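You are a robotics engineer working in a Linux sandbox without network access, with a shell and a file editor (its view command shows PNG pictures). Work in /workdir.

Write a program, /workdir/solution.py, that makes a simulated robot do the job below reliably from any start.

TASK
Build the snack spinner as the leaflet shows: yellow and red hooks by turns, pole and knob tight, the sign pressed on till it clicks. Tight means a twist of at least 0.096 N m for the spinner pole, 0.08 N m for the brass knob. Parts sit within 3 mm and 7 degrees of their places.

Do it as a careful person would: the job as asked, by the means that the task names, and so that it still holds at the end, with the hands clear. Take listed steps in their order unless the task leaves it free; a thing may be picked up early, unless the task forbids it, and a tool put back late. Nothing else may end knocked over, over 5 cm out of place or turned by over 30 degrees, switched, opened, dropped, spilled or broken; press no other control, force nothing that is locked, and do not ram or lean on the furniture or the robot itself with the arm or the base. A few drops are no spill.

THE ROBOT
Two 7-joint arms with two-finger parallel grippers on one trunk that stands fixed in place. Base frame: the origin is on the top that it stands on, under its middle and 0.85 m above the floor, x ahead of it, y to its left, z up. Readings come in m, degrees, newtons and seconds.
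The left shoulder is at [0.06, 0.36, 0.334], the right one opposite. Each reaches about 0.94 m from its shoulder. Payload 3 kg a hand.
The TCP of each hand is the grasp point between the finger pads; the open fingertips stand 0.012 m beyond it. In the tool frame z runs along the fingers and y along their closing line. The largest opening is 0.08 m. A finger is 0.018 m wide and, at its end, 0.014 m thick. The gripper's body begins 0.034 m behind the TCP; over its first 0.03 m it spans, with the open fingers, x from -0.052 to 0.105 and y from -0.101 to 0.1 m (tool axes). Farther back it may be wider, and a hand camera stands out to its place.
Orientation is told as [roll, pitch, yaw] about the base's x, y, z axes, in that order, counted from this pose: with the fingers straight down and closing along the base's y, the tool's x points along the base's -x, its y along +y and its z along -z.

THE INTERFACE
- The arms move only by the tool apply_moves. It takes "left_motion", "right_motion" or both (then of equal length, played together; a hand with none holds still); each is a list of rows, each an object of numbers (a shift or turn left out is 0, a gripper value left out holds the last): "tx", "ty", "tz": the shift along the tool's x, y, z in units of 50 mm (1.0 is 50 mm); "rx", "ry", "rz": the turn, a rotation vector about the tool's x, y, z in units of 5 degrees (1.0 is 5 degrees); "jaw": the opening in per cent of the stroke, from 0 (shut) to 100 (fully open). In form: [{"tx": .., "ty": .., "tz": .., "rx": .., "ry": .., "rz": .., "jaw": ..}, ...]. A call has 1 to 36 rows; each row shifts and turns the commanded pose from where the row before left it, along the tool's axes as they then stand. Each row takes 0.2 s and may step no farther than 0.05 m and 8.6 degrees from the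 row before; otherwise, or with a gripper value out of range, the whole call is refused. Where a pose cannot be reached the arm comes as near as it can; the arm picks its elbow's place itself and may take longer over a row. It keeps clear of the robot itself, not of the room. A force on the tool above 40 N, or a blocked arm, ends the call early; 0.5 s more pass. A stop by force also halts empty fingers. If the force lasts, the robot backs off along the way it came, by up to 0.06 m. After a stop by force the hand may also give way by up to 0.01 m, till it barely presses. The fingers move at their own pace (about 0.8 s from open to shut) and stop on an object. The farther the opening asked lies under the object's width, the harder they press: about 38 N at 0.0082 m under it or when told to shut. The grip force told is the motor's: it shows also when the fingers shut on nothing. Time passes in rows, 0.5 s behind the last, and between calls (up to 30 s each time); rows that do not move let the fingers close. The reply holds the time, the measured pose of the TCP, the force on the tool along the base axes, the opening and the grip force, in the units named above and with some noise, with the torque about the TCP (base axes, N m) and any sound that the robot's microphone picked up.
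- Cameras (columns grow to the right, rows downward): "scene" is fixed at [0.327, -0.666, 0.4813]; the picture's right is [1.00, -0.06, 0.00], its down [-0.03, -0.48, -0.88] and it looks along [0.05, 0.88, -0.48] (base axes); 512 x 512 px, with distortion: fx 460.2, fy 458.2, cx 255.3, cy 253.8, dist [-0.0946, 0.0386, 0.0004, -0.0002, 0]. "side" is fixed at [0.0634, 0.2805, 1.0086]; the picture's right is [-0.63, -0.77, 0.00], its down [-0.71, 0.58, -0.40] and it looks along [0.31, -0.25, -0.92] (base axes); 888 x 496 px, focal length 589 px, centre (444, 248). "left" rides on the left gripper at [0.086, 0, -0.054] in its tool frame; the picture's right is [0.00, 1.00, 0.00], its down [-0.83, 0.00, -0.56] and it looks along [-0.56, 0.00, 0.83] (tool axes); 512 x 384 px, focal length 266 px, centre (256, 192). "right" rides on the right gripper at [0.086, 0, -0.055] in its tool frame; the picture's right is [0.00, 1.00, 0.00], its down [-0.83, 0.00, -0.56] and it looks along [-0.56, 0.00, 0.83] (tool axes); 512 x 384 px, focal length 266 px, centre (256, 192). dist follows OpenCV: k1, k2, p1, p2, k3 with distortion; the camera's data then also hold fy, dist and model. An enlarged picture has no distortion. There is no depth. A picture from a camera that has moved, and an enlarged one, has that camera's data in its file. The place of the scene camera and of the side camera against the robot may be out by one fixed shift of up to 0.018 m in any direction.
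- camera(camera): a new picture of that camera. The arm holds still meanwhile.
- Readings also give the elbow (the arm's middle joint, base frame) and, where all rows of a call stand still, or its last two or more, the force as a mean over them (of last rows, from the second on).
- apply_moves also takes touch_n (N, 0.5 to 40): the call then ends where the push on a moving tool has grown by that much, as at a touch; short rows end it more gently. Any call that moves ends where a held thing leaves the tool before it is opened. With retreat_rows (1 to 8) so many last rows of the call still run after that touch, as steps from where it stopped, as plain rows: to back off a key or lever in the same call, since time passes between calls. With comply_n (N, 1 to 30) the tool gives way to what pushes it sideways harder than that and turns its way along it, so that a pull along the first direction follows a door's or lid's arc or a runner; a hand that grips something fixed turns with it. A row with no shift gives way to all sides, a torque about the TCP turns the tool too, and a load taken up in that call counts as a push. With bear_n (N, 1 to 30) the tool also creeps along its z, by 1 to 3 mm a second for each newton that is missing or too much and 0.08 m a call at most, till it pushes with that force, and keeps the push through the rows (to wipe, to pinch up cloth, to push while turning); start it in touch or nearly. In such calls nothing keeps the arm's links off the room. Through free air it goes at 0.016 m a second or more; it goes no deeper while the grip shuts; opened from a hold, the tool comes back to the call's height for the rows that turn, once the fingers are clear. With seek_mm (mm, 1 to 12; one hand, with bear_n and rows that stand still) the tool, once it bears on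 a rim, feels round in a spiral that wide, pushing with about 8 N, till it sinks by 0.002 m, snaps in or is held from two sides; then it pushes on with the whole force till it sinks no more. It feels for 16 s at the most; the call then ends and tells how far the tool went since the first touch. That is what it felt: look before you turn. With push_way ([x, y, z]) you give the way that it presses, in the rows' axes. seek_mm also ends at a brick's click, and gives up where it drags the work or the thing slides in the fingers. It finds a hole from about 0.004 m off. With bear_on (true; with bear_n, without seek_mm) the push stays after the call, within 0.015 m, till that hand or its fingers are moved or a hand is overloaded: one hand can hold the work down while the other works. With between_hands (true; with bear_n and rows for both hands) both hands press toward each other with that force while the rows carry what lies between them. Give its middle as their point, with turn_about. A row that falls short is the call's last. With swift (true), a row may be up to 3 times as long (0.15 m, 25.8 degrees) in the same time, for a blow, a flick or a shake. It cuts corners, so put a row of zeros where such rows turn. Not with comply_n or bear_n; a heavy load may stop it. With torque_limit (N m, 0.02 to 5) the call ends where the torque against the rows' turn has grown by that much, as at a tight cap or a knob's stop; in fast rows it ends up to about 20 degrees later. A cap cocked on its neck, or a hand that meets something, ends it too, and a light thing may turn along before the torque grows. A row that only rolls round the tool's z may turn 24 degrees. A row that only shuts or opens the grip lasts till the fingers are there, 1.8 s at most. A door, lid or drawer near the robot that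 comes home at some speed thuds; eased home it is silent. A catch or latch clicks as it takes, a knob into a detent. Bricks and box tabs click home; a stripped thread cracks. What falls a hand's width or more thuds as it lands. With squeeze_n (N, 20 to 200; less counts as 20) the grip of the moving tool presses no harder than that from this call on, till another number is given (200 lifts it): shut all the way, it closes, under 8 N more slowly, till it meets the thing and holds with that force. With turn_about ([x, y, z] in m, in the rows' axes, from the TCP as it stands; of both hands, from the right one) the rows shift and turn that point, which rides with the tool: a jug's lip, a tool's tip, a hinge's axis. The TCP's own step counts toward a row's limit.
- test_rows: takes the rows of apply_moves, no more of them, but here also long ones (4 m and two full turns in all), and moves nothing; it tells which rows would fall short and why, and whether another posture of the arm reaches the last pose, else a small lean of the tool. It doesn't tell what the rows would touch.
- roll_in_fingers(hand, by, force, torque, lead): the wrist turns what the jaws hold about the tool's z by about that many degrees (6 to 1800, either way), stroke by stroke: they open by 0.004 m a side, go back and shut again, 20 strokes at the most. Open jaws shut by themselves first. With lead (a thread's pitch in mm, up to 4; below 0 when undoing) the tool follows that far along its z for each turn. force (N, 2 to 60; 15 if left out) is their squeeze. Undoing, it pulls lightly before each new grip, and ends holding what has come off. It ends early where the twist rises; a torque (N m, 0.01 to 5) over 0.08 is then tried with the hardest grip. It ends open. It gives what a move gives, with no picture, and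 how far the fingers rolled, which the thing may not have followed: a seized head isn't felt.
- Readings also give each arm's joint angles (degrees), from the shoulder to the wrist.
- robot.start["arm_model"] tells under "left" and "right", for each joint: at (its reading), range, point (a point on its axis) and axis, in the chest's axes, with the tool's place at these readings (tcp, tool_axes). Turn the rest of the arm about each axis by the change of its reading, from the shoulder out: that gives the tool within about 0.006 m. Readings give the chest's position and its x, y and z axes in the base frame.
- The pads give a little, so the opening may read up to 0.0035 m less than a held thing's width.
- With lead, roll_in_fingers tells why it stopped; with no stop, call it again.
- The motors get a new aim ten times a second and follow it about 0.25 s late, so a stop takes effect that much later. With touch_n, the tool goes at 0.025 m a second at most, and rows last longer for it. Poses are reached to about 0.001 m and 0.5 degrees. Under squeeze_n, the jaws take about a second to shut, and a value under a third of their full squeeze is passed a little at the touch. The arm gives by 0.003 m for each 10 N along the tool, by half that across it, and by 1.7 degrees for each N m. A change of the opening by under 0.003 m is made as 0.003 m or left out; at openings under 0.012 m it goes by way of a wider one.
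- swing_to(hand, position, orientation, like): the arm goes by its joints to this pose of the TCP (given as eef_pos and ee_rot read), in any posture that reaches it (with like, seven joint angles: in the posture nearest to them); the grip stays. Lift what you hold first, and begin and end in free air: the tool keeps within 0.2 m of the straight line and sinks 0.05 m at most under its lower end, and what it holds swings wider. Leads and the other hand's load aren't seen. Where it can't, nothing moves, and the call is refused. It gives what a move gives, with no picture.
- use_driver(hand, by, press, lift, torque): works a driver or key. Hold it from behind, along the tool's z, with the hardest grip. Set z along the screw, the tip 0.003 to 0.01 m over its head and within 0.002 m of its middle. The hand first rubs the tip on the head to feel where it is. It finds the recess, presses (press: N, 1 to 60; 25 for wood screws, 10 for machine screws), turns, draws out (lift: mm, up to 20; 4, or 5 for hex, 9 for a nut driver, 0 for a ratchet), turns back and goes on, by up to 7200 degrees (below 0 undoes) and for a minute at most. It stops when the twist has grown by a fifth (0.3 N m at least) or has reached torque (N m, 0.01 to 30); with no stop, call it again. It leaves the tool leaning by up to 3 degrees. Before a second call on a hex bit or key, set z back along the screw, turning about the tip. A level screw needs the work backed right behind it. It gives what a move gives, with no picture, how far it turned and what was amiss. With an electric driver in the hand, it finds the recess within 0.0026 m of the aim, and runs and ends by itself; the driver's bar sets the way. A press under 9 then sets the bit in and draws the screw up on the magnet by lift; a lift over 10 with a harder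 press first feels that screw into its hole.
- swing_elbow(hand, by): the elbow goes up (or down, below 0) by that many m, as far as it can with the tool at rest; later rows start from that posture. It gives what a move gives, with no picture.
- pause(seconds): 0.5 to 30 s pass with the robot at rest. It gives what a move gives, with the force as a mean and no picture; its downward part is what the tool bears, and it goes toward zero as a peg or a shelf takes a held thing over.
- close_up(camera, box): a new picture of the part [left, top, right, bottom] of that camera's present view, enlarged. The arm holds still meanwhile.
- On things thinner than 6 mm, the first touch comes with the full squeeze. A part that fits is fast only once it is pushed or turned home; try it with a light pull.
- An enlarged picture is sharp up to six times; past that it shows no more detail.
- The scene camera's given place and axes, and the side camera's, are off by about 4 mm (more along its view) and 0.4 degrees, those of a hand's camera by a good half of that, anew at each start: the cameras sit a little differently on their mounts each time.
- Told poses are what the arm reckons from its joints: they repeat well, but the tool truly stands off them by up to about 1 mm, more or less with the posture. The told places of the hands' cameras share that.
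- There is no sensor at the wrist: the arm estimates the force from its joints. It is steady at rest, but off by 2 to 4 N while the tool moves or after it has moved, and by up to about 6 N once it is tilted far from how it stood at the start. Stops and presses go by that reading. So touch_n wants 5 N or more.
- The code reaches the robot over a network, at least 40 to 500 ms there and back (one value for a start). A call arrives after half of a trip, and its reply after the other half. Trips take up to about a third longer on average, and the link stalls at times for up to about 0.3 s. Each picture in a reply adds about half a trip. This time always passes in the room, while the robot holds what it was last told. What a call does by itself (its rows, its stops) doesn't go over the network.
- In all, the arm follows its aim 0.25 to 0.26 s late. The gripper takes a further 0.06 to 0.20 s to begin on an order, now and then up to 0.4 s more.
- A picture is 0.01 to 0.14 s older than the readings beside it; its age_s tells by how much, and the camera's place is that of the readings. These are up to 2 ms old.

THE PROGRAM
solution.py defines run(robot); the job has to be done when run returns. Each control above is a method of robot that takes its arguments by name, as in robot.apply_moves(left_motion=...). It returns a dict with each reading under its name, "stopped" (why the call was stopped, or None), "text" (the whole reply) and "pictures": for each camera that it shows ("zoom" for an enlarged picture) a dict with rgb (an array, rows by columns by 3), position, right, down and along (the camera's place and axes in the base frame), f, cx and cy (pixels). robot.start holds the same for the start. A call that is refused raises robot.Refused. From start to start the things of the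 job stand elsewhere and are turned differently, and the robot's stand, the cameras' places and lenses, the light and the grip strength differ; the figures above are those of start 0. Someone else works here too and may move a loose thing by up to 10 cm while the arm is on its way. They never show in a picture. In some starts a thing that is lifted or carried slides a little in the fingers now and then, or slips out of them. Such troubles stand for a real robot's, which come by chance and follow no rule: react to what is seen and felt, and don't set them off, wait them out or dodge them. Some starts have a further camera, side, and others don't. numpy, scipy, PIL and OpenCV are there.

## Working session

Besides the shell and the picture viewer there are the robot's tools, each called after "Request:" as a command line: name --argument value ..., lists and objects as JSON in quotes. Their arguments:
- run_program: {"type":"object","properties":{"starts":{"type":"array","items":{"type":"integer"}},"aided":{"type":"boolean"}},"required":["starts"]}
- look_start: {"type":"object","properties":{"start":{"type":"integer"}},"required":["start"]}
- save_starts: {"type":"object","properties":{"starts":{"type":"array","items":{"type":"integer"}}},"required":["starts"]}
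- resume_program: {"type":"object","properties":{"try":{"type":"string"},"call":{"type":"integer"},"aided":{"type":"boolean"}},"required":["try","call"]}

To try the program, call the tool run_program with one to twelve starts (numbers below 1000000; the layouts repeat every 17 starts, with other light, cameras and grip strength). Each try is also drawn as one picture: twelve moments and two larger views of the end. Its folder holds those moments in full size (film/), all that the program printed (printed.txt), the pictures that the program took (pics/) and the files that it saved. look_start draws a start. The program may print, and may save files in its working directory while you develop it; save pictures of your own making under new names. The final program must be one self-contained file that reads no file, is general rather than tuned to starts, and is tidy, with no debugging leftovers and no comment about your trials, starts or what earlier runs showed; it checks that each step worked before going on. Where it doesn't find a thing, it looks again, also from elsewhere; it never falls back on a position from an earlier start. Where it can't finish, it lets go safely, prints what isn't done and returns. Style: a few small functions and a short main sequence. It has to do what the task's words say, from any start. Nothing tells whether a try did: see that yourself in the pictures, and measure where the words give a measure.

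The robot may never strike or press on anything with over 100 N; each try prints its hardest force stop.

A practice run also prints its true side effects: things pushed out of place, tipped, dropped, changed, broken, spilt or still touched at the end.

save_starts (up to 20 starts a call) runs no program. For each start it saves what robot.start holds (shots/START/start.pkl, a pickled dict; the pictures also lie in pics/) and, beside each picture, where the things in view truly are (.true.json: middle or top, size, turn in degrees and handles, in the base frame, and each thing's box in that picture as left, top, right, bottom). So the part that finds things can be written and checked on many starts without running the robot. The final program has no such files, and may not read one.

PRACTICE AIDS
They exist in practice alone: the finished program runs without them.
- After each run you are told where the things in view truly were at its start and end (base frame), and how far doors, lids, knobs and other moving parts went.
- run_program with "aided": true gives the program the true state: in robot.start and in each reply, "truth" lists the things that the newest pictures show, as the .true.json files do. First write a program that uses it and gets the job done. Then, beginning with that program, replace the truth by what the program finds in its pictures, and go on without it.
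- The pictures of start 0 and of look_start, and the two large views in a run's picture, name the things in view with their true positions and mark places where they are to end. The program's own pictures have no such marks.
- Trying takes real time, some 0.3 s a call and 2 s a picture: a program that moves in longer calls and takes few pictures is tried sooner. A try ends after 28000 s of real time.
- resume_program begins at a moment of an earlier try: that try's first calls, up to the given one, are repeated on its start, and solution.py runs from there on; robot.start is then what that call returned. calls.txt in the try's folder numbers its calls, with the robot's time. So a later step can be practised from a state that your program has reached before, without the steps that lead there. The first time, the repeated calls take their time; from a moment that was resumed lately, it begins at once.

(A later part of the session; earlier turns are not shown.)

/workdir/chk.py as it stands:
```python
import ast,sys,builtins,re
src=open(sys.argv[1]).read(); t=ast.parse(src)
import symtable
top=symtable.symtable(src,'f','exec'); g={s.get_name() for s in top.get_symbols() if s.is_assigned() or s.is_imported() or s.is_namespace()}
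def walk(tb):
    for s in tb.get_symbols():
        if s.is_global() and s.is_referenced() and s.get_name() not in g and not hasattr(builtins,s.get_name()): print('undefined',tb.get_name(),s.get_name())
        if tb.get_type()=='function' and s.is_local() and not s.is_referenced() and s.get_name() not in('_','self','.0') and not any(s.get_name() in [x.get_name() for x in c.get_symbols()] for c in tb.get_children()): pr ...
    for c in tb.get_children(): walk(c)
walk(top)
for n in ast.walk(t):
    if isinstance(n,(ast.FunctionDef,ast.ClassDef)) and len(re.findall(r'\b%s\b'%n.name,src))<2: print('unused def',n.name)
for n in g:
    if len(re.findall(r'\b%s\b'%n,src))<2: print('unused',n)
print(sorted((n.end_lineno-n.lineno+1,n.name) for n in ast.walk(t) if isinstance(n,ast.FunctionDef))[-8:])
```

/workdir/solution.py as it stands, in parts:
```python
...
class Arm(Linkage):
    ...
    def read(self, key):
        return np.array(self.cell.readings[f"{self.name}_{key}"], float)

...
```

```bash
cd /workdir && cat mkf.sh && sh mkf.sh && wc solution.py && python3 -c "import ast;ast.parse(open('solution.py').read())" && python3 -m pyflakes solution.py; diff -r old/fin_074 fin | head -150
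```

```text
# usage: sh mkf.sh [extra files]   (no extras: the final file)
cd /workdir; cat fin/[1-4].py > final.py; cat final.py "$@" > solution.py
awk 'length>120{print FILENAME":"FNR": "length}' final.py; python3 chk.py final.py | grep -v "unused local"; python3 -c "import solution"
[(19, 'scan'), (19, 'take'), (20, 'fit'), (20, 'line_up'), (21, '__init__'), (21, 'postures'), (22, 'hand_over'), (25, 'route')]
 1641 10753 80362 solution.py
diff -r old/fin_074/3.py fin/3.py
66a67
> HOOK_PEG = shift(z=-0.011) @ turn(Z, [90, -90]) @ turn(Y, -90)  # as it lies on either side
69,70c70,72
<                (7.8, [grip for side in (90, -90)
<                       for grip in grips(-2.7, [-15], shift(z=-0.011) @ turn(Z, side) @ turn(Y, -90))]),
---
>                (7.8, [grip for peg in HOOK_PEG for grip in grips(-2.7, [-15], peg)]
>                 + [grip for side in (0, 180) for grip in grips(3, [0, 15, -15], turn(Z, side) @ DOWN)]),
>                (7.8, any_grips(-2.7, HOOK_PEG @ shift(0.002))),
145,146c147,148
<         self.hooks = [Part(f"{colour} hook", HOOK, lying(29, FINE), lying(12, FINE, 90, X) + lying(12, FINE, -90, X),
<                            hues, HOOK_GRASPS, spins=[0], depth=15)
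---
>         tipped = [T for tilt in (90, -90, 180) for T in lying(14, FINE, tilt, X)]
>         self.hooks = [Part(f"{colour} hook", HOOK, lying(29, FINE), tipped, hues, HOOK_GRASPS, spins=[0], depth=15)
226c228
<         plain = 0.8 if T[Z, Z] < -0.9 else 1  # upside down, a part has fewer edges to show and fits more easily
---
>         plain = 0.8 if part.is_round and T[Z, Z] < -0.9 else 1  # a bare underside has few edges and fits easily
283c285
<     """The space taken by the green bottles on the right and by what stands beyond them, as a list of solids."""
---
>     """The space taken by the green bottles on the right and by the cans beside them, as a list of solids."""
291c293
<             return [box((0.2, 1), (-1, belly), (0, 0.28))]
---
>             return [box((0.34, 1), (-1, belly), (0, 0.28)), box((0.2, 0.34), (-1, belly - 0.04), (0, 0.28))]
337c339
< def locate(part, views, guesses, screens, reach, yaws=(0,)):
---
> def locate(part, views, guesses, screens, reach, yaws=(0,), least=0.22):
344c346
<     if quality < 0.22:
---
>     if quality < least:
420c422,423
<     locate(part, views, [guess], cell.screens([part]), (0.001, 0.001, part.depth))
---
>     least = 0.22 if part.is_round else 0.36  # straight edges find a chance match more easily
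>     locate(part, views, [guess], cell.screens([part]), (0.001, 0.001, part.depth), least=least)
python3.13: No module named pyflakes
```

Request:
run_program --starts '[300,301,302,303,304,305,306,307,308,309]'

```text
start 300: the program ran to its end; ended at 2002 s after 1201 calls; force stops 0; side effects: none; picture: runs/075_start300/film.png
truly, at the start (base frame, m): spinner foot middle [0.282, 0.115, 0.018], turned -160.0 degrees; bearing ring middle [0.293, -0.111, 0.014], turned -5.0 degrees; spinner hub middle [0.351, -0.097, 0.021], turned -95.0 degrees; yellow hook middle [0.254, 0.357, 0.023], turned -94.0 degrees; yellow hook middle [0.294, 0.354, 0.023], turned -94.0 degrees; red hook middle [0.334, 0.352, 0.023], turned -94.0 degrees; red hook middle [0.374, 0.349, 0.023], turned -94.0 degrees; yellow hook middle [0.414, 0.346, 0.023], turned -94.0 degrees; red hook middle [0.454, 0.343, 0.023], turned -94.0 degrees; spinner pole middle [0.375, -0.169, 0.106], turned -95.0 degrees; brass knob middle [0.281, -0.056, 0.023], turned -76.0 degrees; snack sign middle [0.439, -0.13, 0.042], turned -95.0 degrees; spinner leaflet middle [0.607, 0.059, 0.133], turned -89.0 degrees; pole board middle [0.349, -0.121, 0.011], turned -95.0 degrees; hook board middle [0.354, 0.346, 0.011], turned -94.0 degrees; right curtain middle [0.176, 0.723, 0.359], slid to 0.6446 (shut 0.0, open 0.806)
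truly, at the end (base frame, m): spinner foot middle [0.282, 0.115, 0.018], turned -160.0 degrees; bearing ring middle [0.282, 0.116, 0.176], turned 18.0 degrees; spinner hub middle [0.282, 0.115, 0.191], turned 169.0 degrees; yellow hook middle [0.213, 0.129, 0.202], turned 169.0 degrees; yellow hook middle [0.329, 0.168, 0.202], turned 49.0 degrees; red hook middle [0.351, 0.101, 0.202], turned -11.0 degrees; red hook middle [0.26, 0.182, 0.202], turned 109.0 degrees; yellow hook middle [0.305, 0.049, 0.202], turned -71.0 degrees; red hook middle [0.236, 0.062, 0.202], turned -131.0 degrees; spinner pole middle [0.282, 0.115, 0.118], turned -3.0 degrees; brass knob middle [0.282, 0.115, 0.224], turned -39.0 degrees; snack sign middle [0.282, 0.115, 0.266], turned -131.0 degrees; crown cap middle [0.392, -0.351, 0.273], turned -76.0 degrees; crown cap middle [0.421, -0.485, 0.273], turned -98.0 degrees; crown cap middle [0.49, -0.343, 0.273], turned -52.0 degrees; crown cap middle [0.513, -0.463, 0.273], turned -112.0 degrees
truly, parts that move: right curtain slides from 0 (shut) to 806 (open) mm: 644.6 at the start, 644.6 to 644.6 on the way, 644.6 at the end; ring pull turns from 0 (shut) to 85 (open) degrees: -0 at the start, -0 to -0 on the way, -0 at the end
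Trouble at the sign: the sign does not go on to the spinner.
The spinner is built.

start 301: the program ran to its end; ended at 2412 s after 1417 calls; force stops 0; side effects: spinner hook6 on the floor; picture: runs/075_start301/film.png
truly, at the start (base frame, m): spinner foot middle [0.37, 0.095, 0.018], turned -23.0 degrees; bearing ring middle [0.248, -0.051, 0.004], turned 32.0 degrees; spinner hub middle [0.348, -0.109, 0.021], turned 22.0 degrees; yellow hook middle [0.265, 0.36, 0.023], turned -95.0 degrees; yellow hook middle [0.304, 0.357, 0.023], turned -95.0 degrees; red hook middle [0.344, 0.354, 0.023], turned -95.0 degrees; red hook middle [0.384, 0.351, 0.023], turned -95.0 degrees; yellow hook middle [0.424, 0.347, 0.023], turned -95.0 degrees; red hook middle [0.464, 0.344, 0.023], turned -95.0 degrees; spinner pole middle [0.366, -0.222, 0.106], turned -98.0 degrees; brass knob middle [0.289, -0.207, 0.023], turned 50.0 degrees; snack sign middle [0.431, -0.185, 0.042], turned -98.0 degrees; spinner leaflet middle [0.63, 0.059, 0.133], turned -88.0 degrees; hook board middle [0.364, 0.348, 0.011], turned -95.0 degrees; crown cap middle [0.49, -0.343, 0.273], turned -52.0 degrees; right curtain middle [0.175, 0.723, 0.359], slid to 0.6446 (shut 0.0, open 0.806)
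truly, at the end (base frame, m): spinner foot middle [0.37, 0.095, 0.018], turned -23.0 degrees; spinner hub middle [0.37, 0.094, 0.191], turned 20.0 degrees; yellow hook middle [0.317, 0.14, 0.202], turned 140.0 degrees; yellow hook middle [0.436, 0.118, 0.202], turned 20.0 degrees; red hook middle [0.383, 0.163, 0.202], turned 80.0 degrees; red hook middle [0.304, 0.07, 0.202], turned -160.0 degrees; yellow hook middle [0.358, 0.025, 0.202], turned -100.0 degrees; red hook middle [0.46, 0.471, -0.846], turned 131.0 degrees; spinner pole middle [0.37, 0.095, 0.118], turned 44.0 degrees; brass knob middle [0.37, 0.095, 0.224], turned -30.0 degrees; snack sign middle [0.433, -0.186, 0.042], turned -97.0 degrees; crown cap middle [0.392, -0.351, 0.273], turned -76.0 degrees; crown cap middle [0.421, -0.485, 0.273], turned -98.0 degrees; crown cap middle [0.49, -0.343, 0.273], turned -52.0 degrees; crown cap middle [0.513, -0.463, 0.273], turned -112.0 degrees
truly, parts that move: right curtain slides from 0 (shut) to 806 (open) mm: 644.6 at the start, 644.6 to 644.6 on the way, 644.6 at the end; ring pull turns from 0 (shut) to 85 (open) degrees: -0 at the start, -0 to -0 on the way, -0 at the end
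Trouble at the spinner pole: the spinner pole slipped out of the fingers.
Trouble at the spinner pole: the spinner pole is not where it was.
Trouble at the spinner pole: the spinner pole does not get tight.
Trouble at the red hook: the red hook slipped out of the fingers.
Trouble at the red hook: not found: red hook.
Trouble at the red hook: not found: red hook.
Stopped: the red hook could not be fitted. Not done: red hook, sign.

start 302: the program ran to its end; ended at 1639 s after 1020 calls; force stops 0; side effects: none; picture: runs/075_start302/film.png
truly, at the start (base frame, m): spinner foot middle [0.354, 0.152, 0.018], turned 176.0 degrees; bearing ring middle [0.484, -0.209, 0.004], turned 55.0 degrees; spinner hub middle [0.377, -0.067, 0.021], turned 171.0 degrees; yellow hook middle [0.245, 0.354, 0.023], turned -90.0 degrees; yellow hook middle [0.285, 0.354, 0.023], turned -90.0 degrees; red hook middle [0.325, 0.354, 0.023], turned -90.0 degrees; red hook middle [0.365, 0.354, 0.023], turned -90.0 degrees; yellow hook middle [0.405, 0.354, 0.023], turned -90.0 degrees; red hook middle [0.445, 0.354, 0.023], turned -90.0 degrees; spinner pole middle [0.375, -0.185, 0.106], turned -90.0 degrees; brass knob middle [0.155, -0.126, 0.013], turned -2.0 degrees; snack sign middle [0.435, -0.14, 0.042], turned -90.0 degrees; spinner leaflet middle [0.626, 0.029, 0.133], turned -91.0 degrees; hook board middle [0.345, 0.35, 0.011], turned -90.0 degrees; bean packet middle [0.18, 0.59, 0.06], turned -90.0 degrees; right curtain middle [0.176, 0.723, 0.359], slid to 0.6446 (shut 0.0, open 0.806)
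truly, at the end (base frame, m): spinner foot middle [0.354, 0.152, 0.018], turned 176.0 degrees; spinner hub middle [0.354, 0.152, 0.191], turned 113.0 degrees; yellow hook middle [0.381, 0.088, 0.202], turned -67.0 degrees; yellow hook middle [0.284, 0.161, 0.202], turned 173.0 degrees; red hook middle [0.423, 0.144, 0.202], turned -7.0 degrees; red hook middle [0.312, 0.096, 0.202], turned -127.0 degrees; yellow hook middle [0.396, 0.209, 0.202], turned 53.0 degrees; red hook middle [0.326, 0.217, 0.202], turned 113.0 degrees; spinner pole middle [0.354, 0.152, 0.118], turned -90.0 degrees; brass knob middle [0.354, 0.152, 0.224], turned 105.0 degrees; snack sign middle [0.354, 0.152, 0.266], turned -67.0 degrees; crown cap middle [0.392, -0.351, 0.273], turned -76.0 degrees; crown cap middle [0.421, -0.485, 0.273], turned -98.0 degrees; crown cap middle [0.49, -0.343, 0.273], turned -52.0 degrees; crown cap middle [0.513, -0.463, 0.273], turned -112.0 degrees
truly, parts that move: right curtain slides from 0 (shut) to 806 (open) mm: 644.6 at the start, 644.6 to 644.6 on the way, 644.6 at the end; ring pull turns from 0 (shut) to 85 (open) degrees: -0 at the start, -0 to -0 on the way, -0 at the end
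The spinner is built.

start 303: the program ran to its end; ended at 1523 s after 994 calls; force stops 0; side effects: none; picture: runs/075_start303/film.png
truly, at the start (base frame, m): spinner foot middle [0.301, 0.099, 0.018], turned 58.0 degrees; bearing ring middle [0.217, -0.138, 0.014], turned -66.0 degrees; spinner hub middle [0.365, -0.168, 0.021], turned 15.0 degrees; yellow hook middle [0.245, 0.354, 0.023], turned -90.0 degrees; yellow hook middle [0.285, 0.354, 0.023], turned -90.0 degrees; red hook middle [0.325, 0.354, 0.023], turned -90.0 degrees; red hook middle [0.365, 0.354, 0.023], turned -90.0 degrees; yellow hook middle [0.405, 0.354, 0.023], turned -90.0 degrees; red hook middle [0.445, 0.354, 0.023], turned -90.0 degrees; spinner pole middle [0.365, -0.229, 0.106], turned -86.0 degrees; brass knob middle [0.213, -0.2, 0.023], turned -131.0 degrees; snack sign middle [0.422, -0.18, 0.042], turned -86.0 degrees; spinner leaflet middle [0.593, 0.127, 0.133], turned -92.0 degrees; hook board middle [0.345, 0.35, 0.011], turned -90.0 degrees; crown cap middle [0.49, -0.343, 0.273], turned -52.0 degrees; right curtain middle [0.176, 0.723, 0.359], slid to 0.6446 (shut 0.0, open 0.806)
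truly, at the end (base frame, m): spinner foot middle [0.301, 0.099, 0.018], turned 58.0 degrees; spinner hub middle [0.301, 0.098, 0.191], turned -14.0 degrees; yellow hook middle [0.252, 0.048, 0.202], turned -134.0 degrees; yellow hook middle [0.369, 0.081, 0.202], turned -14.0 degrees; red hook middle [0.32, 0.031, 0.202], turned -74.0 degrees; red hook middle [0.35, 0.149, 0.202], turned 46.0 degrees; yellow hook middle [0.282, 0.166, 0.202], turned 106.0 degrees; red hook middle [0.233, 0.116, 0.202], turned 166.0 degrees; spinner pole middle [0.301, 0.099, 0.118], turned 64.0 degrees; brass knob middle [0.301, 0.099, 0.224], turned 126.0 degrees; snack sign middle [0.301, 0.099, 0.266], turned -134.0 degrees; crown cap middle [0.392, -0.351, 0.273], turned -76.0 degrees; crown cap middle [0.421, -0.485, 0.273], turned -98.0 degrees; crown cap middle [0.49, -0.343, 0.273], turned -52.0 degrees; crown cap middle [0.513, -0.463, 0.273], turned -112.0 degrees
truly, parts that move: right curtain slides from 0 (shut) to 806 (open) mm: 644.6 at the start, 644.6 to 644.6 on the way, 644.6 at the end; ring pull turns from 0 (shut) to 85 (open) degrees: -0 at the start, -0 to -0 on the way, -0 at the end
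Trouble at the brass knob: the brass knob is not where it was.
The spinner is built.

start 304: the program ran to its end; ended at 1707 s after 998 calls; force stops 0; side effects: none; picture: runs/075_start304/film.png
truly, at the start (base frame, m): spinner foot middle [0.301, 0.13, 0.018], turned -178.0 degrees; bearing ring middle [0.464, -0.165, 0.01], turned -122.0 degrees; spinner hub middle [0.357, -0.055, 0.017], turned -41.0 degrees; yellow hook middle [0.258, 0.363, 0.023], turned -92.0 degrees; yellow hook middle [0.298, 0.361, 0.023], turned -92.0 degrees; red hook middle [0.338, 0.36, 0.023], turned -92.0 degrees; red hook middle [0.378, 0.359, 0.023], turned -92.0 degrees; yellow hook middle [0.418, 0.357, 0.023], turned -92.0 degrees; red hook middle [0.458, 0.356, 0.023], turned -92.0 degrees; spinner pole middle [0.361, -0.192, 0.106], turned -93.0 degrees; brass knob middle [0.163, -0.01, 0.013], turned -44.0 degrees; snack sign middle [0.424, -0.15, 0.042], turned -93.0 degrees; spinner leaflet middle [0.627, 0.13, 0.133], turned -86.0 degrees; right curtain middle [0.175, 0.723, 0.359], slid to 0.6446 (shut 0.0, open 0.806); hook board middle [0.358, 0.355, 0.011], turned -92.0 degrees; bean packet middle [0.18, 0.59, 0.06], turned -90.0 degrees
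truly, at the end (base frame, m): spinner foot middle [0.301, 0.13, 0.018], turned -178.0 degrees; spinner hub middle [0.301, 0.13, 0.191], turned -21.0 degrees; yellow hook middle [0.312, 0.06, 0.202], turned -81.0 degrees; yellow hook middle [0.236, 0.156, 0.202], turned 159.0 degrees; red hook middle [0.246, 0.086, 0.202], turned -141.0 degrees; red hook middle [0.367, 0.104, 0.202], turned -21.0 degrees; yellow hook middle [0.356, 0.173, 0.202], turned 39.0 degrees; red hook middle [0.291, 0.199, 0.202], turned 99.0 degrees; spinner pole middle [0.301, 0.13, 0.118], turned 72.0 degrees; brass knob middle [0.301, 0.13, 0.224], turned 25.0 degrees; snack sign middle [0.301, 0.13, 0.266], turned -81.0 degrees; crown cap middle [0.392, -0.351, 0.273], turned -76.0 degrees; crown cap middle [0.421, -0.485, 0.273], turned -98.0 degrees; crown cap middle [0.49, -0.343, 0.273], turned -52.0 degrees; crown cap middle [0.513, -0.463, 0.273], turned -112.0 degrees
truly, parts that move: right curtain slides from 0 (shut) to 806 (open) mm: 644.6 at the start, 644.6 to 644.6 on the way, 644.6 at the end; ring pull turns from 0 (shut) to 85 (open) degrees: -0 at the start, -0 to -0 on the way, -0 at the end
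The spinner is built.

start 305: the program ran to its end; ended at 1475 s after 1041 calls; force stops 0; side effects: none; picture: runs/075_start305/film.png
truly, at the start (base frame, m): spinner foot middle [0.254, 0.105, 0.018], turned 8.0 degrees; bearing ring middle [0.223, -0.149, 0.014], turned 147.0 degrees; spinner hub middle [0.307, -0.098, 0.021], turned 14.0 degrees; yellow hook middle [0.245, 0.356, 0.023], turned -93.0 degrees; yellow hook middle [0.285, 0.354, 0.023], turned -93.0 degrees; red hook middle [0.325, 0.351, 0.023], turned -93.0 degrees; red hook middle [0.365, 0.349, 0.023], turned -93.0 degrees; yellow hook middle [0.405, 0.346, 0.023], turned -93.0 degrees; red hook middle [0.445, 0.344, 0.023], turned -93.0 degrees; spinner pole middle [0.362, -0.205, 0.106], turned -89.0 degrees; brass knob middle [0.287, -0.203, 0.023], turned -110.0 degrees; snack sign middle [0.421, -0.16, 0.042], turned -89.0 degrees; spinner leaflet middle [0.613, 0.071, 0.133], turned -83.0 degrees; right curtain middle [0.176, 0.723, 0.359], slid to 0.6446 (shut 0.0, open 0.806); hook board middle [0.345, 0.346, 0.011], turned -93.0 degrees; bean packet middle [0.18, 0.59, 0.06], turned -90.0 degrees
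truly, at the end (base frame, m): spinner foot middle [0.254, 0.105, 0.018], turned 8.0 degrees; spinner hub middle [0.254, 0.105, 0.191], turned 172.0 degrees; yellow hook middle [0.297, 0.16, 0.202], turned 52.0 degrees; yellow hook middle [0.279, 0.04, 0.202], turned -68.0 degrees; red hook middle [0.323, 0.095, 0.202], turned -8.0 degrees; red hook middle [0.227, 0.17, 0.202], turned 112.0 degrees; yellow hook middle [0.184, 0.115, 0.202], turned 172.0 degrees; red hook middle [0.21, 0.05, 0.202], turned -128.0 degrees; spinner pole middle [0.254, 0.105, 0.118], turned -59.0 degrees; brass knob middle [0.254, 0.105, 0.224], turned -36.0 degrees; snack sign middle [0.254, 0.105, 0.266], turned -9.0 degrees; crown cap middle [0.392, -0.351, 0.273], turned -76.0 degrees; crown cap middle [0.421, -0.485, 0.273], turned -98.0 degrees; crown cap middle [0.49, -0.343, 0.273], turned -52.0 degrees; crown cap middle [0.513, -0.463, 0.273], turned -112.0 degrees
truly, parts that move: right curtain slides from 0 (shut) to 806 (open) mm: 644.6 at the start, 644.6 to 644.6 on the way, 644.6 at the end; ring pull turns from 0 (shut) to 85 (open) degrees: -0 at the start, -0 to -0 on the way, -0 at the end
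Trouble at the bearing ring: the fingers missed the bearing ring.
The spinner is built.

start 306: the program ran to its end; ended at 1976 s after 1532 calls; force stops 0; side effects: none; picture: runs/075_start306/film.png
truly, at the start (base frame, m): spinner foot middle [0.313, 0.119, 0.018], turned -63.0 degrees; bearing ring middle [0.206, -0.225, 0.004], turned 179.0 degrees; spinner hub middle [0.375, -0.047, 0.019], turned -83.0 degrees; yellow hook middle [0.245, 0.354, 0.023], turned -90.0 degrees; yellow hook middle [0.285, 0.354, 0.023], turned -90.0 degrees; red hook middle [0.325, 0.354, 0.023], turned -90.0 degrees; red hook middle [0.365, 0.354, 0.023], turned -90.0 degrees; yellow hook middle [0.405, 0.354, 0.023], turned -90.0 degrees; red hook middle [0.445, 0.354, 0.023], turned -90.0 degrees; spinner pole middle [0.392, -0.176, 0.106], turned -88.0 degrees; brass knob middle [0.23, 0.065, 0.013], turned 87.0 degrees; snack sign middle [0.45, -0.128, 0.042], turned -88.0 degrees; spinner leaflet middle [0.613, 0.038, 0.133], turned -94.0 degrees; hook board middle [0.345, 0.35, 0.011], turned -90.0 degrees; right curtain middle [0.176, 0.723, 0.359], slid to 0.6446 (shut 0.0, open 0.806); bean packet middle [0.18, 0.59, 0.06], turned -90.0 degrees
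truly, at the end (base frame, m): spinner foot middle [0.315, 0.116, 0.018], turned -63.0 degrees; bearing ring middle [0.315, 0.116, 0.176], turned 146.0 degrees; spinner hub middle [0.315, 0.116, 0.191], turned -88.0 degrees; yellow hook middle [0.374, 0.153, 0.202], turned 32.0 degrees; yellow hook middle [0.253, 0.148, 0.202], turned 152.0 degrees; red hook middle [0.377, 0.083, 0.202], turned -28.0 degrees; red hook middle [0.313, 0.186, 0.202], turned 92.0 degrees; yellow hook middle [0.318, 0.045, 0.202], turned -88.0 degrees; red hook middle [0.256, 0.078, 0.202], turned -148.0 degrees; spinner pole middle [0.315, 0.116, 0.118], turned -28.0 degrees; brass knob middle [0.315, 0.116, 0.224], turned 172.0 degrees; snack sign middle [0.315, 0.116, 0.266], turned -28.0 degrees; crown cap middle [0.392, -0.351, 0.273], turned -76.0 degrees; crown cap middle [0.421, -0.485, 0.273], turned -98.0 degrees; crown cap middle [0.49, -0.343, 0.273], turned -52.0 degrees; crown cap middle [0.513, -0.463, 0.273], turned -112.0 degrees
truly, parts that move: right curtain slides from 0 (shut) to 806 (open) mm: 644.6 at the start, 644.6 to 644.6 on the way, 644.6 at the end; ring pull turns from 0 (shut) to 85 (open) degrees: -0 at the start, -0 to -0 on the way, -0 at the end
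Trouble at the spinner pole: the spinner pole does not get tight.
Trouble at the spinner pole: the spinner pole does not get tight.
Trouble at the brass knob: something is in the way at the brass knob.
The spinner is built.

start 307: the program ran to its end; ended at 1335 s after 982 calls; force stops 0; side effects: none; picture: runs/075_start307/film.png
truly, at the start (base frame, m): spinner foot middle [0.318, 0.19, 0.018], turned -133.0 degrees; bearing ring middle [0.436, -0.129, 0.004], turned 89.0 degrees; spinner hub middle [0.354, -0.007, 0.021], turned -93.0 degrees; yellow hook middle [0.242, 0.452, 0.023], turned -89.0 degrees; yellow hook middle [0.282, 0.452, 0.023], turned -89.0 degrees; red hook middle [0.322, 0.453, 0.023], turned -89.0 degrees; red hook middle [0.362, 0.453, 0.023], turned -89.0 degrees; yellow hook middle [0.402, 0.454, 0.023], turned -89.0 degrees; red hook middle [0.442, 0.454, 0.023], turned -89.0 degrees; spinner pole middle [0.381, -0.078, 0.106], turned -93.0 degrees; brass knob middle [0.292, -0.096, 0.023], turned -43.0 degrees; snack sign middle [0.443, -0.036, 0.042], turned -93.0 degrees; spinner leaflet middle [0.638, 0.128, 0.133], turned -90.0 degrees; crown cap middle [0.49, -0.243, 0.273], turned -52.0 degrees; hook board middle [0.342, 0.449, 0.011], turned -89.0 degrees; crown cap middle [0.392, -0.251, 0.273], turned -76.0 degrees
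truly, at the end (base frame, m): spinner foot middle [0.318, 0.19, 0.018], turned -133.0 degrees; bearing ring middle [0.318, 0.19, 0.176], turned -110.0 degrees; spinner hub middle [0.318, 0.19, 0.191], turned -158.0 degrees; yellow hook middle [0.253, 0.164, 0.202], turned -158.0 degrees; yellow hook middle [0.328, 0.259, 0.202], turned 82.0 degrees; red hook middle [0.308, 0.12, 0.202], turned -98.0 degrees; red hook middle [0.263, 0.233, 0.202], turned 142.0 degrees; yellow hook middle [0.373, 0.146, 0.202], turned -38.0 degrees; red hook middle [0.383, 0.216, 0.202], turned 22.0 degrees; spinner pole middle [0.318, 0.19, 0.118], turned -18.0 degrees; brass knob middle [0.318, 0.19, 0.224], turned -38.0 degrees; snack sign middle [0.318, 0.19, 0.266], turned -159.0 degrees; crown cap middle [0.421, -0.385, 0.273], turned -98.0 degrees; crown cap middle [0.392, -0.251, 0.273], turned -76.0 degrees; crown cap middle [0.513, -0.363, 0.273], turned -112.0 degrees; crown cap middle [0.49, -0.243, 0.273], turned -52.0 degrees
truly, parts that move: ring pull turns from 0 (shut) to 85 (open) degrees: -0 at the start, -0 to -0 on the way, -0 at the end
The spinner is built.

start 308: the program ran to its end; ended at 1574 s after 1045 calls; force stops 0; side effects: none; picture: runs/075_start308/film.png
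truly, at the start (base frame, m): spinner foot middle [0.275, 0.154, 0.018], turned 177.0 degrees; bearing ring middle [0.293, -0.091, 0.009], turned 74.0 degrees; spinner hub middle [0.393, -0.091, 0.019], turned 65.0 degrees; yellow hook middle [0.245, 0.354, 0.023], turned -90.0 degrees; yellow hook middle [0.285, 0.354, 0.023], turned -90.0 degrees; red hook middle [0.325, 0.354, 0.023], turned -90.0 degrees; red hook middle [0.365, 0.354, 0.023], turned -90.0 degrees; yellow hook middle [0.405, 0.354, 0.023], turned -90.0 degrees; red hook middle [0.445, 0.354, 0.023], turned -90.0 degrees; spinner pole middle [0.401, -0.218, 0.106], turned -87.0 degrees; brass knob middle [0.307, -0.162, 0.023], turned 85.0 degrees; snack sign middle [0.459, -0.17, 0.042], turned -87.0 degrees; spinner leaflet middle [0.613, 0.164, 0.133], turned -88.0 degrees; bean packet middle [0.18, 0.59, 0.06], turned -90.0 degrees; hook board middle [0.345, 0.35, 0.011], turned -90.0 degrees; right curtain middle [0.176, 0.723, 0.359], slid to 0.6446 (shut 0.0, open 0.806)
truly, at the end (base frame, m): spinner foot middle [0.274, 0.154, 0.018], turned 177.0 degrees; bearing ring middle [0.274, 0.155, 0.176], turned -81.0 degrees; spinner hub middle [0.275, 0.155, 0.191], turned 165.0 degrees; yellow hook middle [0.324, 0.204, 0.202], turned 45.0 degrees; yellow hook middle [0.207, 0.172, 0.202], turned 165.0 degrees; red hook middle [0.343, 0.137, 0.202], turned -15.0 degrees; red hook middle [0.256, 0.222, 0.202], turned 105.0 degrees; yellow hook middle [0.294, 0.087, 0.202], turned -75.0 degrees; red hook middle [0.226, 0.105, 0.202], turned -135.0 degrees; spinner pole middle [0.274, 0.154, 0.118], turned 107.0 degrees; brass knob middle [0.274, 0.154, 0.224], turned -5.0 degrees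; snack sign middle [0.274, 0.154, 0.266], turned 46.0 degrees; crown cap middle [0.392, -0.351, 0.273], turned -76.0 degrees; crown cap middle [0.49, -0.343, 0.273], turned -52.0 degrees; crown cap middle [0.513, -0.463, 0.273], turned -112.0 degrees
truly, parts that move: right curtain slides from 0 (shut) to 806 (open) mm: 644.6 at the start, 644.6 to 644.6 on the way, 644.6 at the end; ring pull turns from 0 (shut) to 85 (open) degrees: -0 at the start, -0 to -0 on the way, -0 at the end
The spinner is built.

start 309: the program ran to its end; ended at 1549 s after 1117 calls; force stops 0; side effects: none; picture: runs/075_start309/film.png
truly, at the start (base frame, m): spinner foot middle [0.274, 0.104, 0.018], turned -131.0 degrees; bearing ring middle [0.259, -0.153, 0.014], turned 135.0 degrees; spinner hub middle [0.356, -0.095, 0.021], turned -87.0 degrees; yellow hook middle [0.245, 0.354, 0.023], turned -90.0 degrees; yellow hook middle [0.285, 0.354, 0.023], turned -90.0 degrees; red hook middle [0.325, 0.354, 0.023], turned -90.0 degrees; red hook middle [0.365, 0.354, 0.023], turned -90.0 degrees; yellow hook middle [0.405, 0.354, 0.023], turned -90.0 degrees; red hook middle [0.445, 0.354, 0.023], turned -90.0 degrees; spinner pole middle [0.389, -0.163, 0.106], turned -87.0 degrees; brass knob middle [0.325, -0.174, 0.023], turned 39.0 degrees; snack sign middle [0.447, -0.116, 0.042], turned -87.0 degrees; spinner leaflet middle [0.62, 0.066, 0.133], turned -88.0 degrees; hook board middle [0.345, 0.35, 0.011], turned -90.0 degrees; bean packet middle [0.18, 0.59, 0.06], turned -90.0 degrees; right curtain middle [0.176, 0.723, 0.359], slid to 0.6446 (shut 0.0, open 0.806)
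truly, at the end (base frame, m): spinner foot middle [0.274, 0.103, 0.018], turned -132.0 degrees; bearing ring middle [0.274, 0.103, 0.176], turned 104.0 degrees; spinner hub middle [0.275, 0.103, 0.191], turned -88.0 degrees; yellow hook middle [0.213, 0.136, 0.202], turned 152.0 degrees; yellow hook middle [0.334, 0.14, 0.202], turned 32.0 degrees; red hook middle [0.272, 0.173, 0.202], turned 92.0 degrees; red hook middle [0.336, 0.069, 0.202], turned -28.0 degrees; yellow hook middle [0.277, 0.033, 0.202], turned -88.0 degrees; red hook middle [0.215, 0.066, 0.202], turned -148.0 degrees; spinner pole middle [0.274, 0.103, 0.118], turned 33.0 degrees; brass knob middle [0.274, 0.103, 0.224], turned -26.0 degrees; snack sign middle [0.274, 0.103, 0.266], turned -28.0 degrees; crown cap middle [0.392, -0.351, 0.273], turned -76.0 degrees; crown cap middle [0.421, -0.485, 0.273], turned -98.0 degrees; crown cap middle [0.49, -0.343, 0.273], turned -52.0 degrees; crown cap middle [0.513, -0.463, 0.273], turned -112.0 degrees
truly, parts that move: right curtain slides from 0 (shut) to 806 (open) mm: 644.6 at the start, 644.6 to 644.6 on the way, 644.6 at the end; ring pull turns from 0 (shut) to 85 (open) degrees: -0 at the start, -0 to -0 on the way, -0 at the end
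Trouble at the yellow hook: the yellow hook sticks in its board.
Trouble at the red hook: the red hook sticks in its board.
The spinner is built.
```

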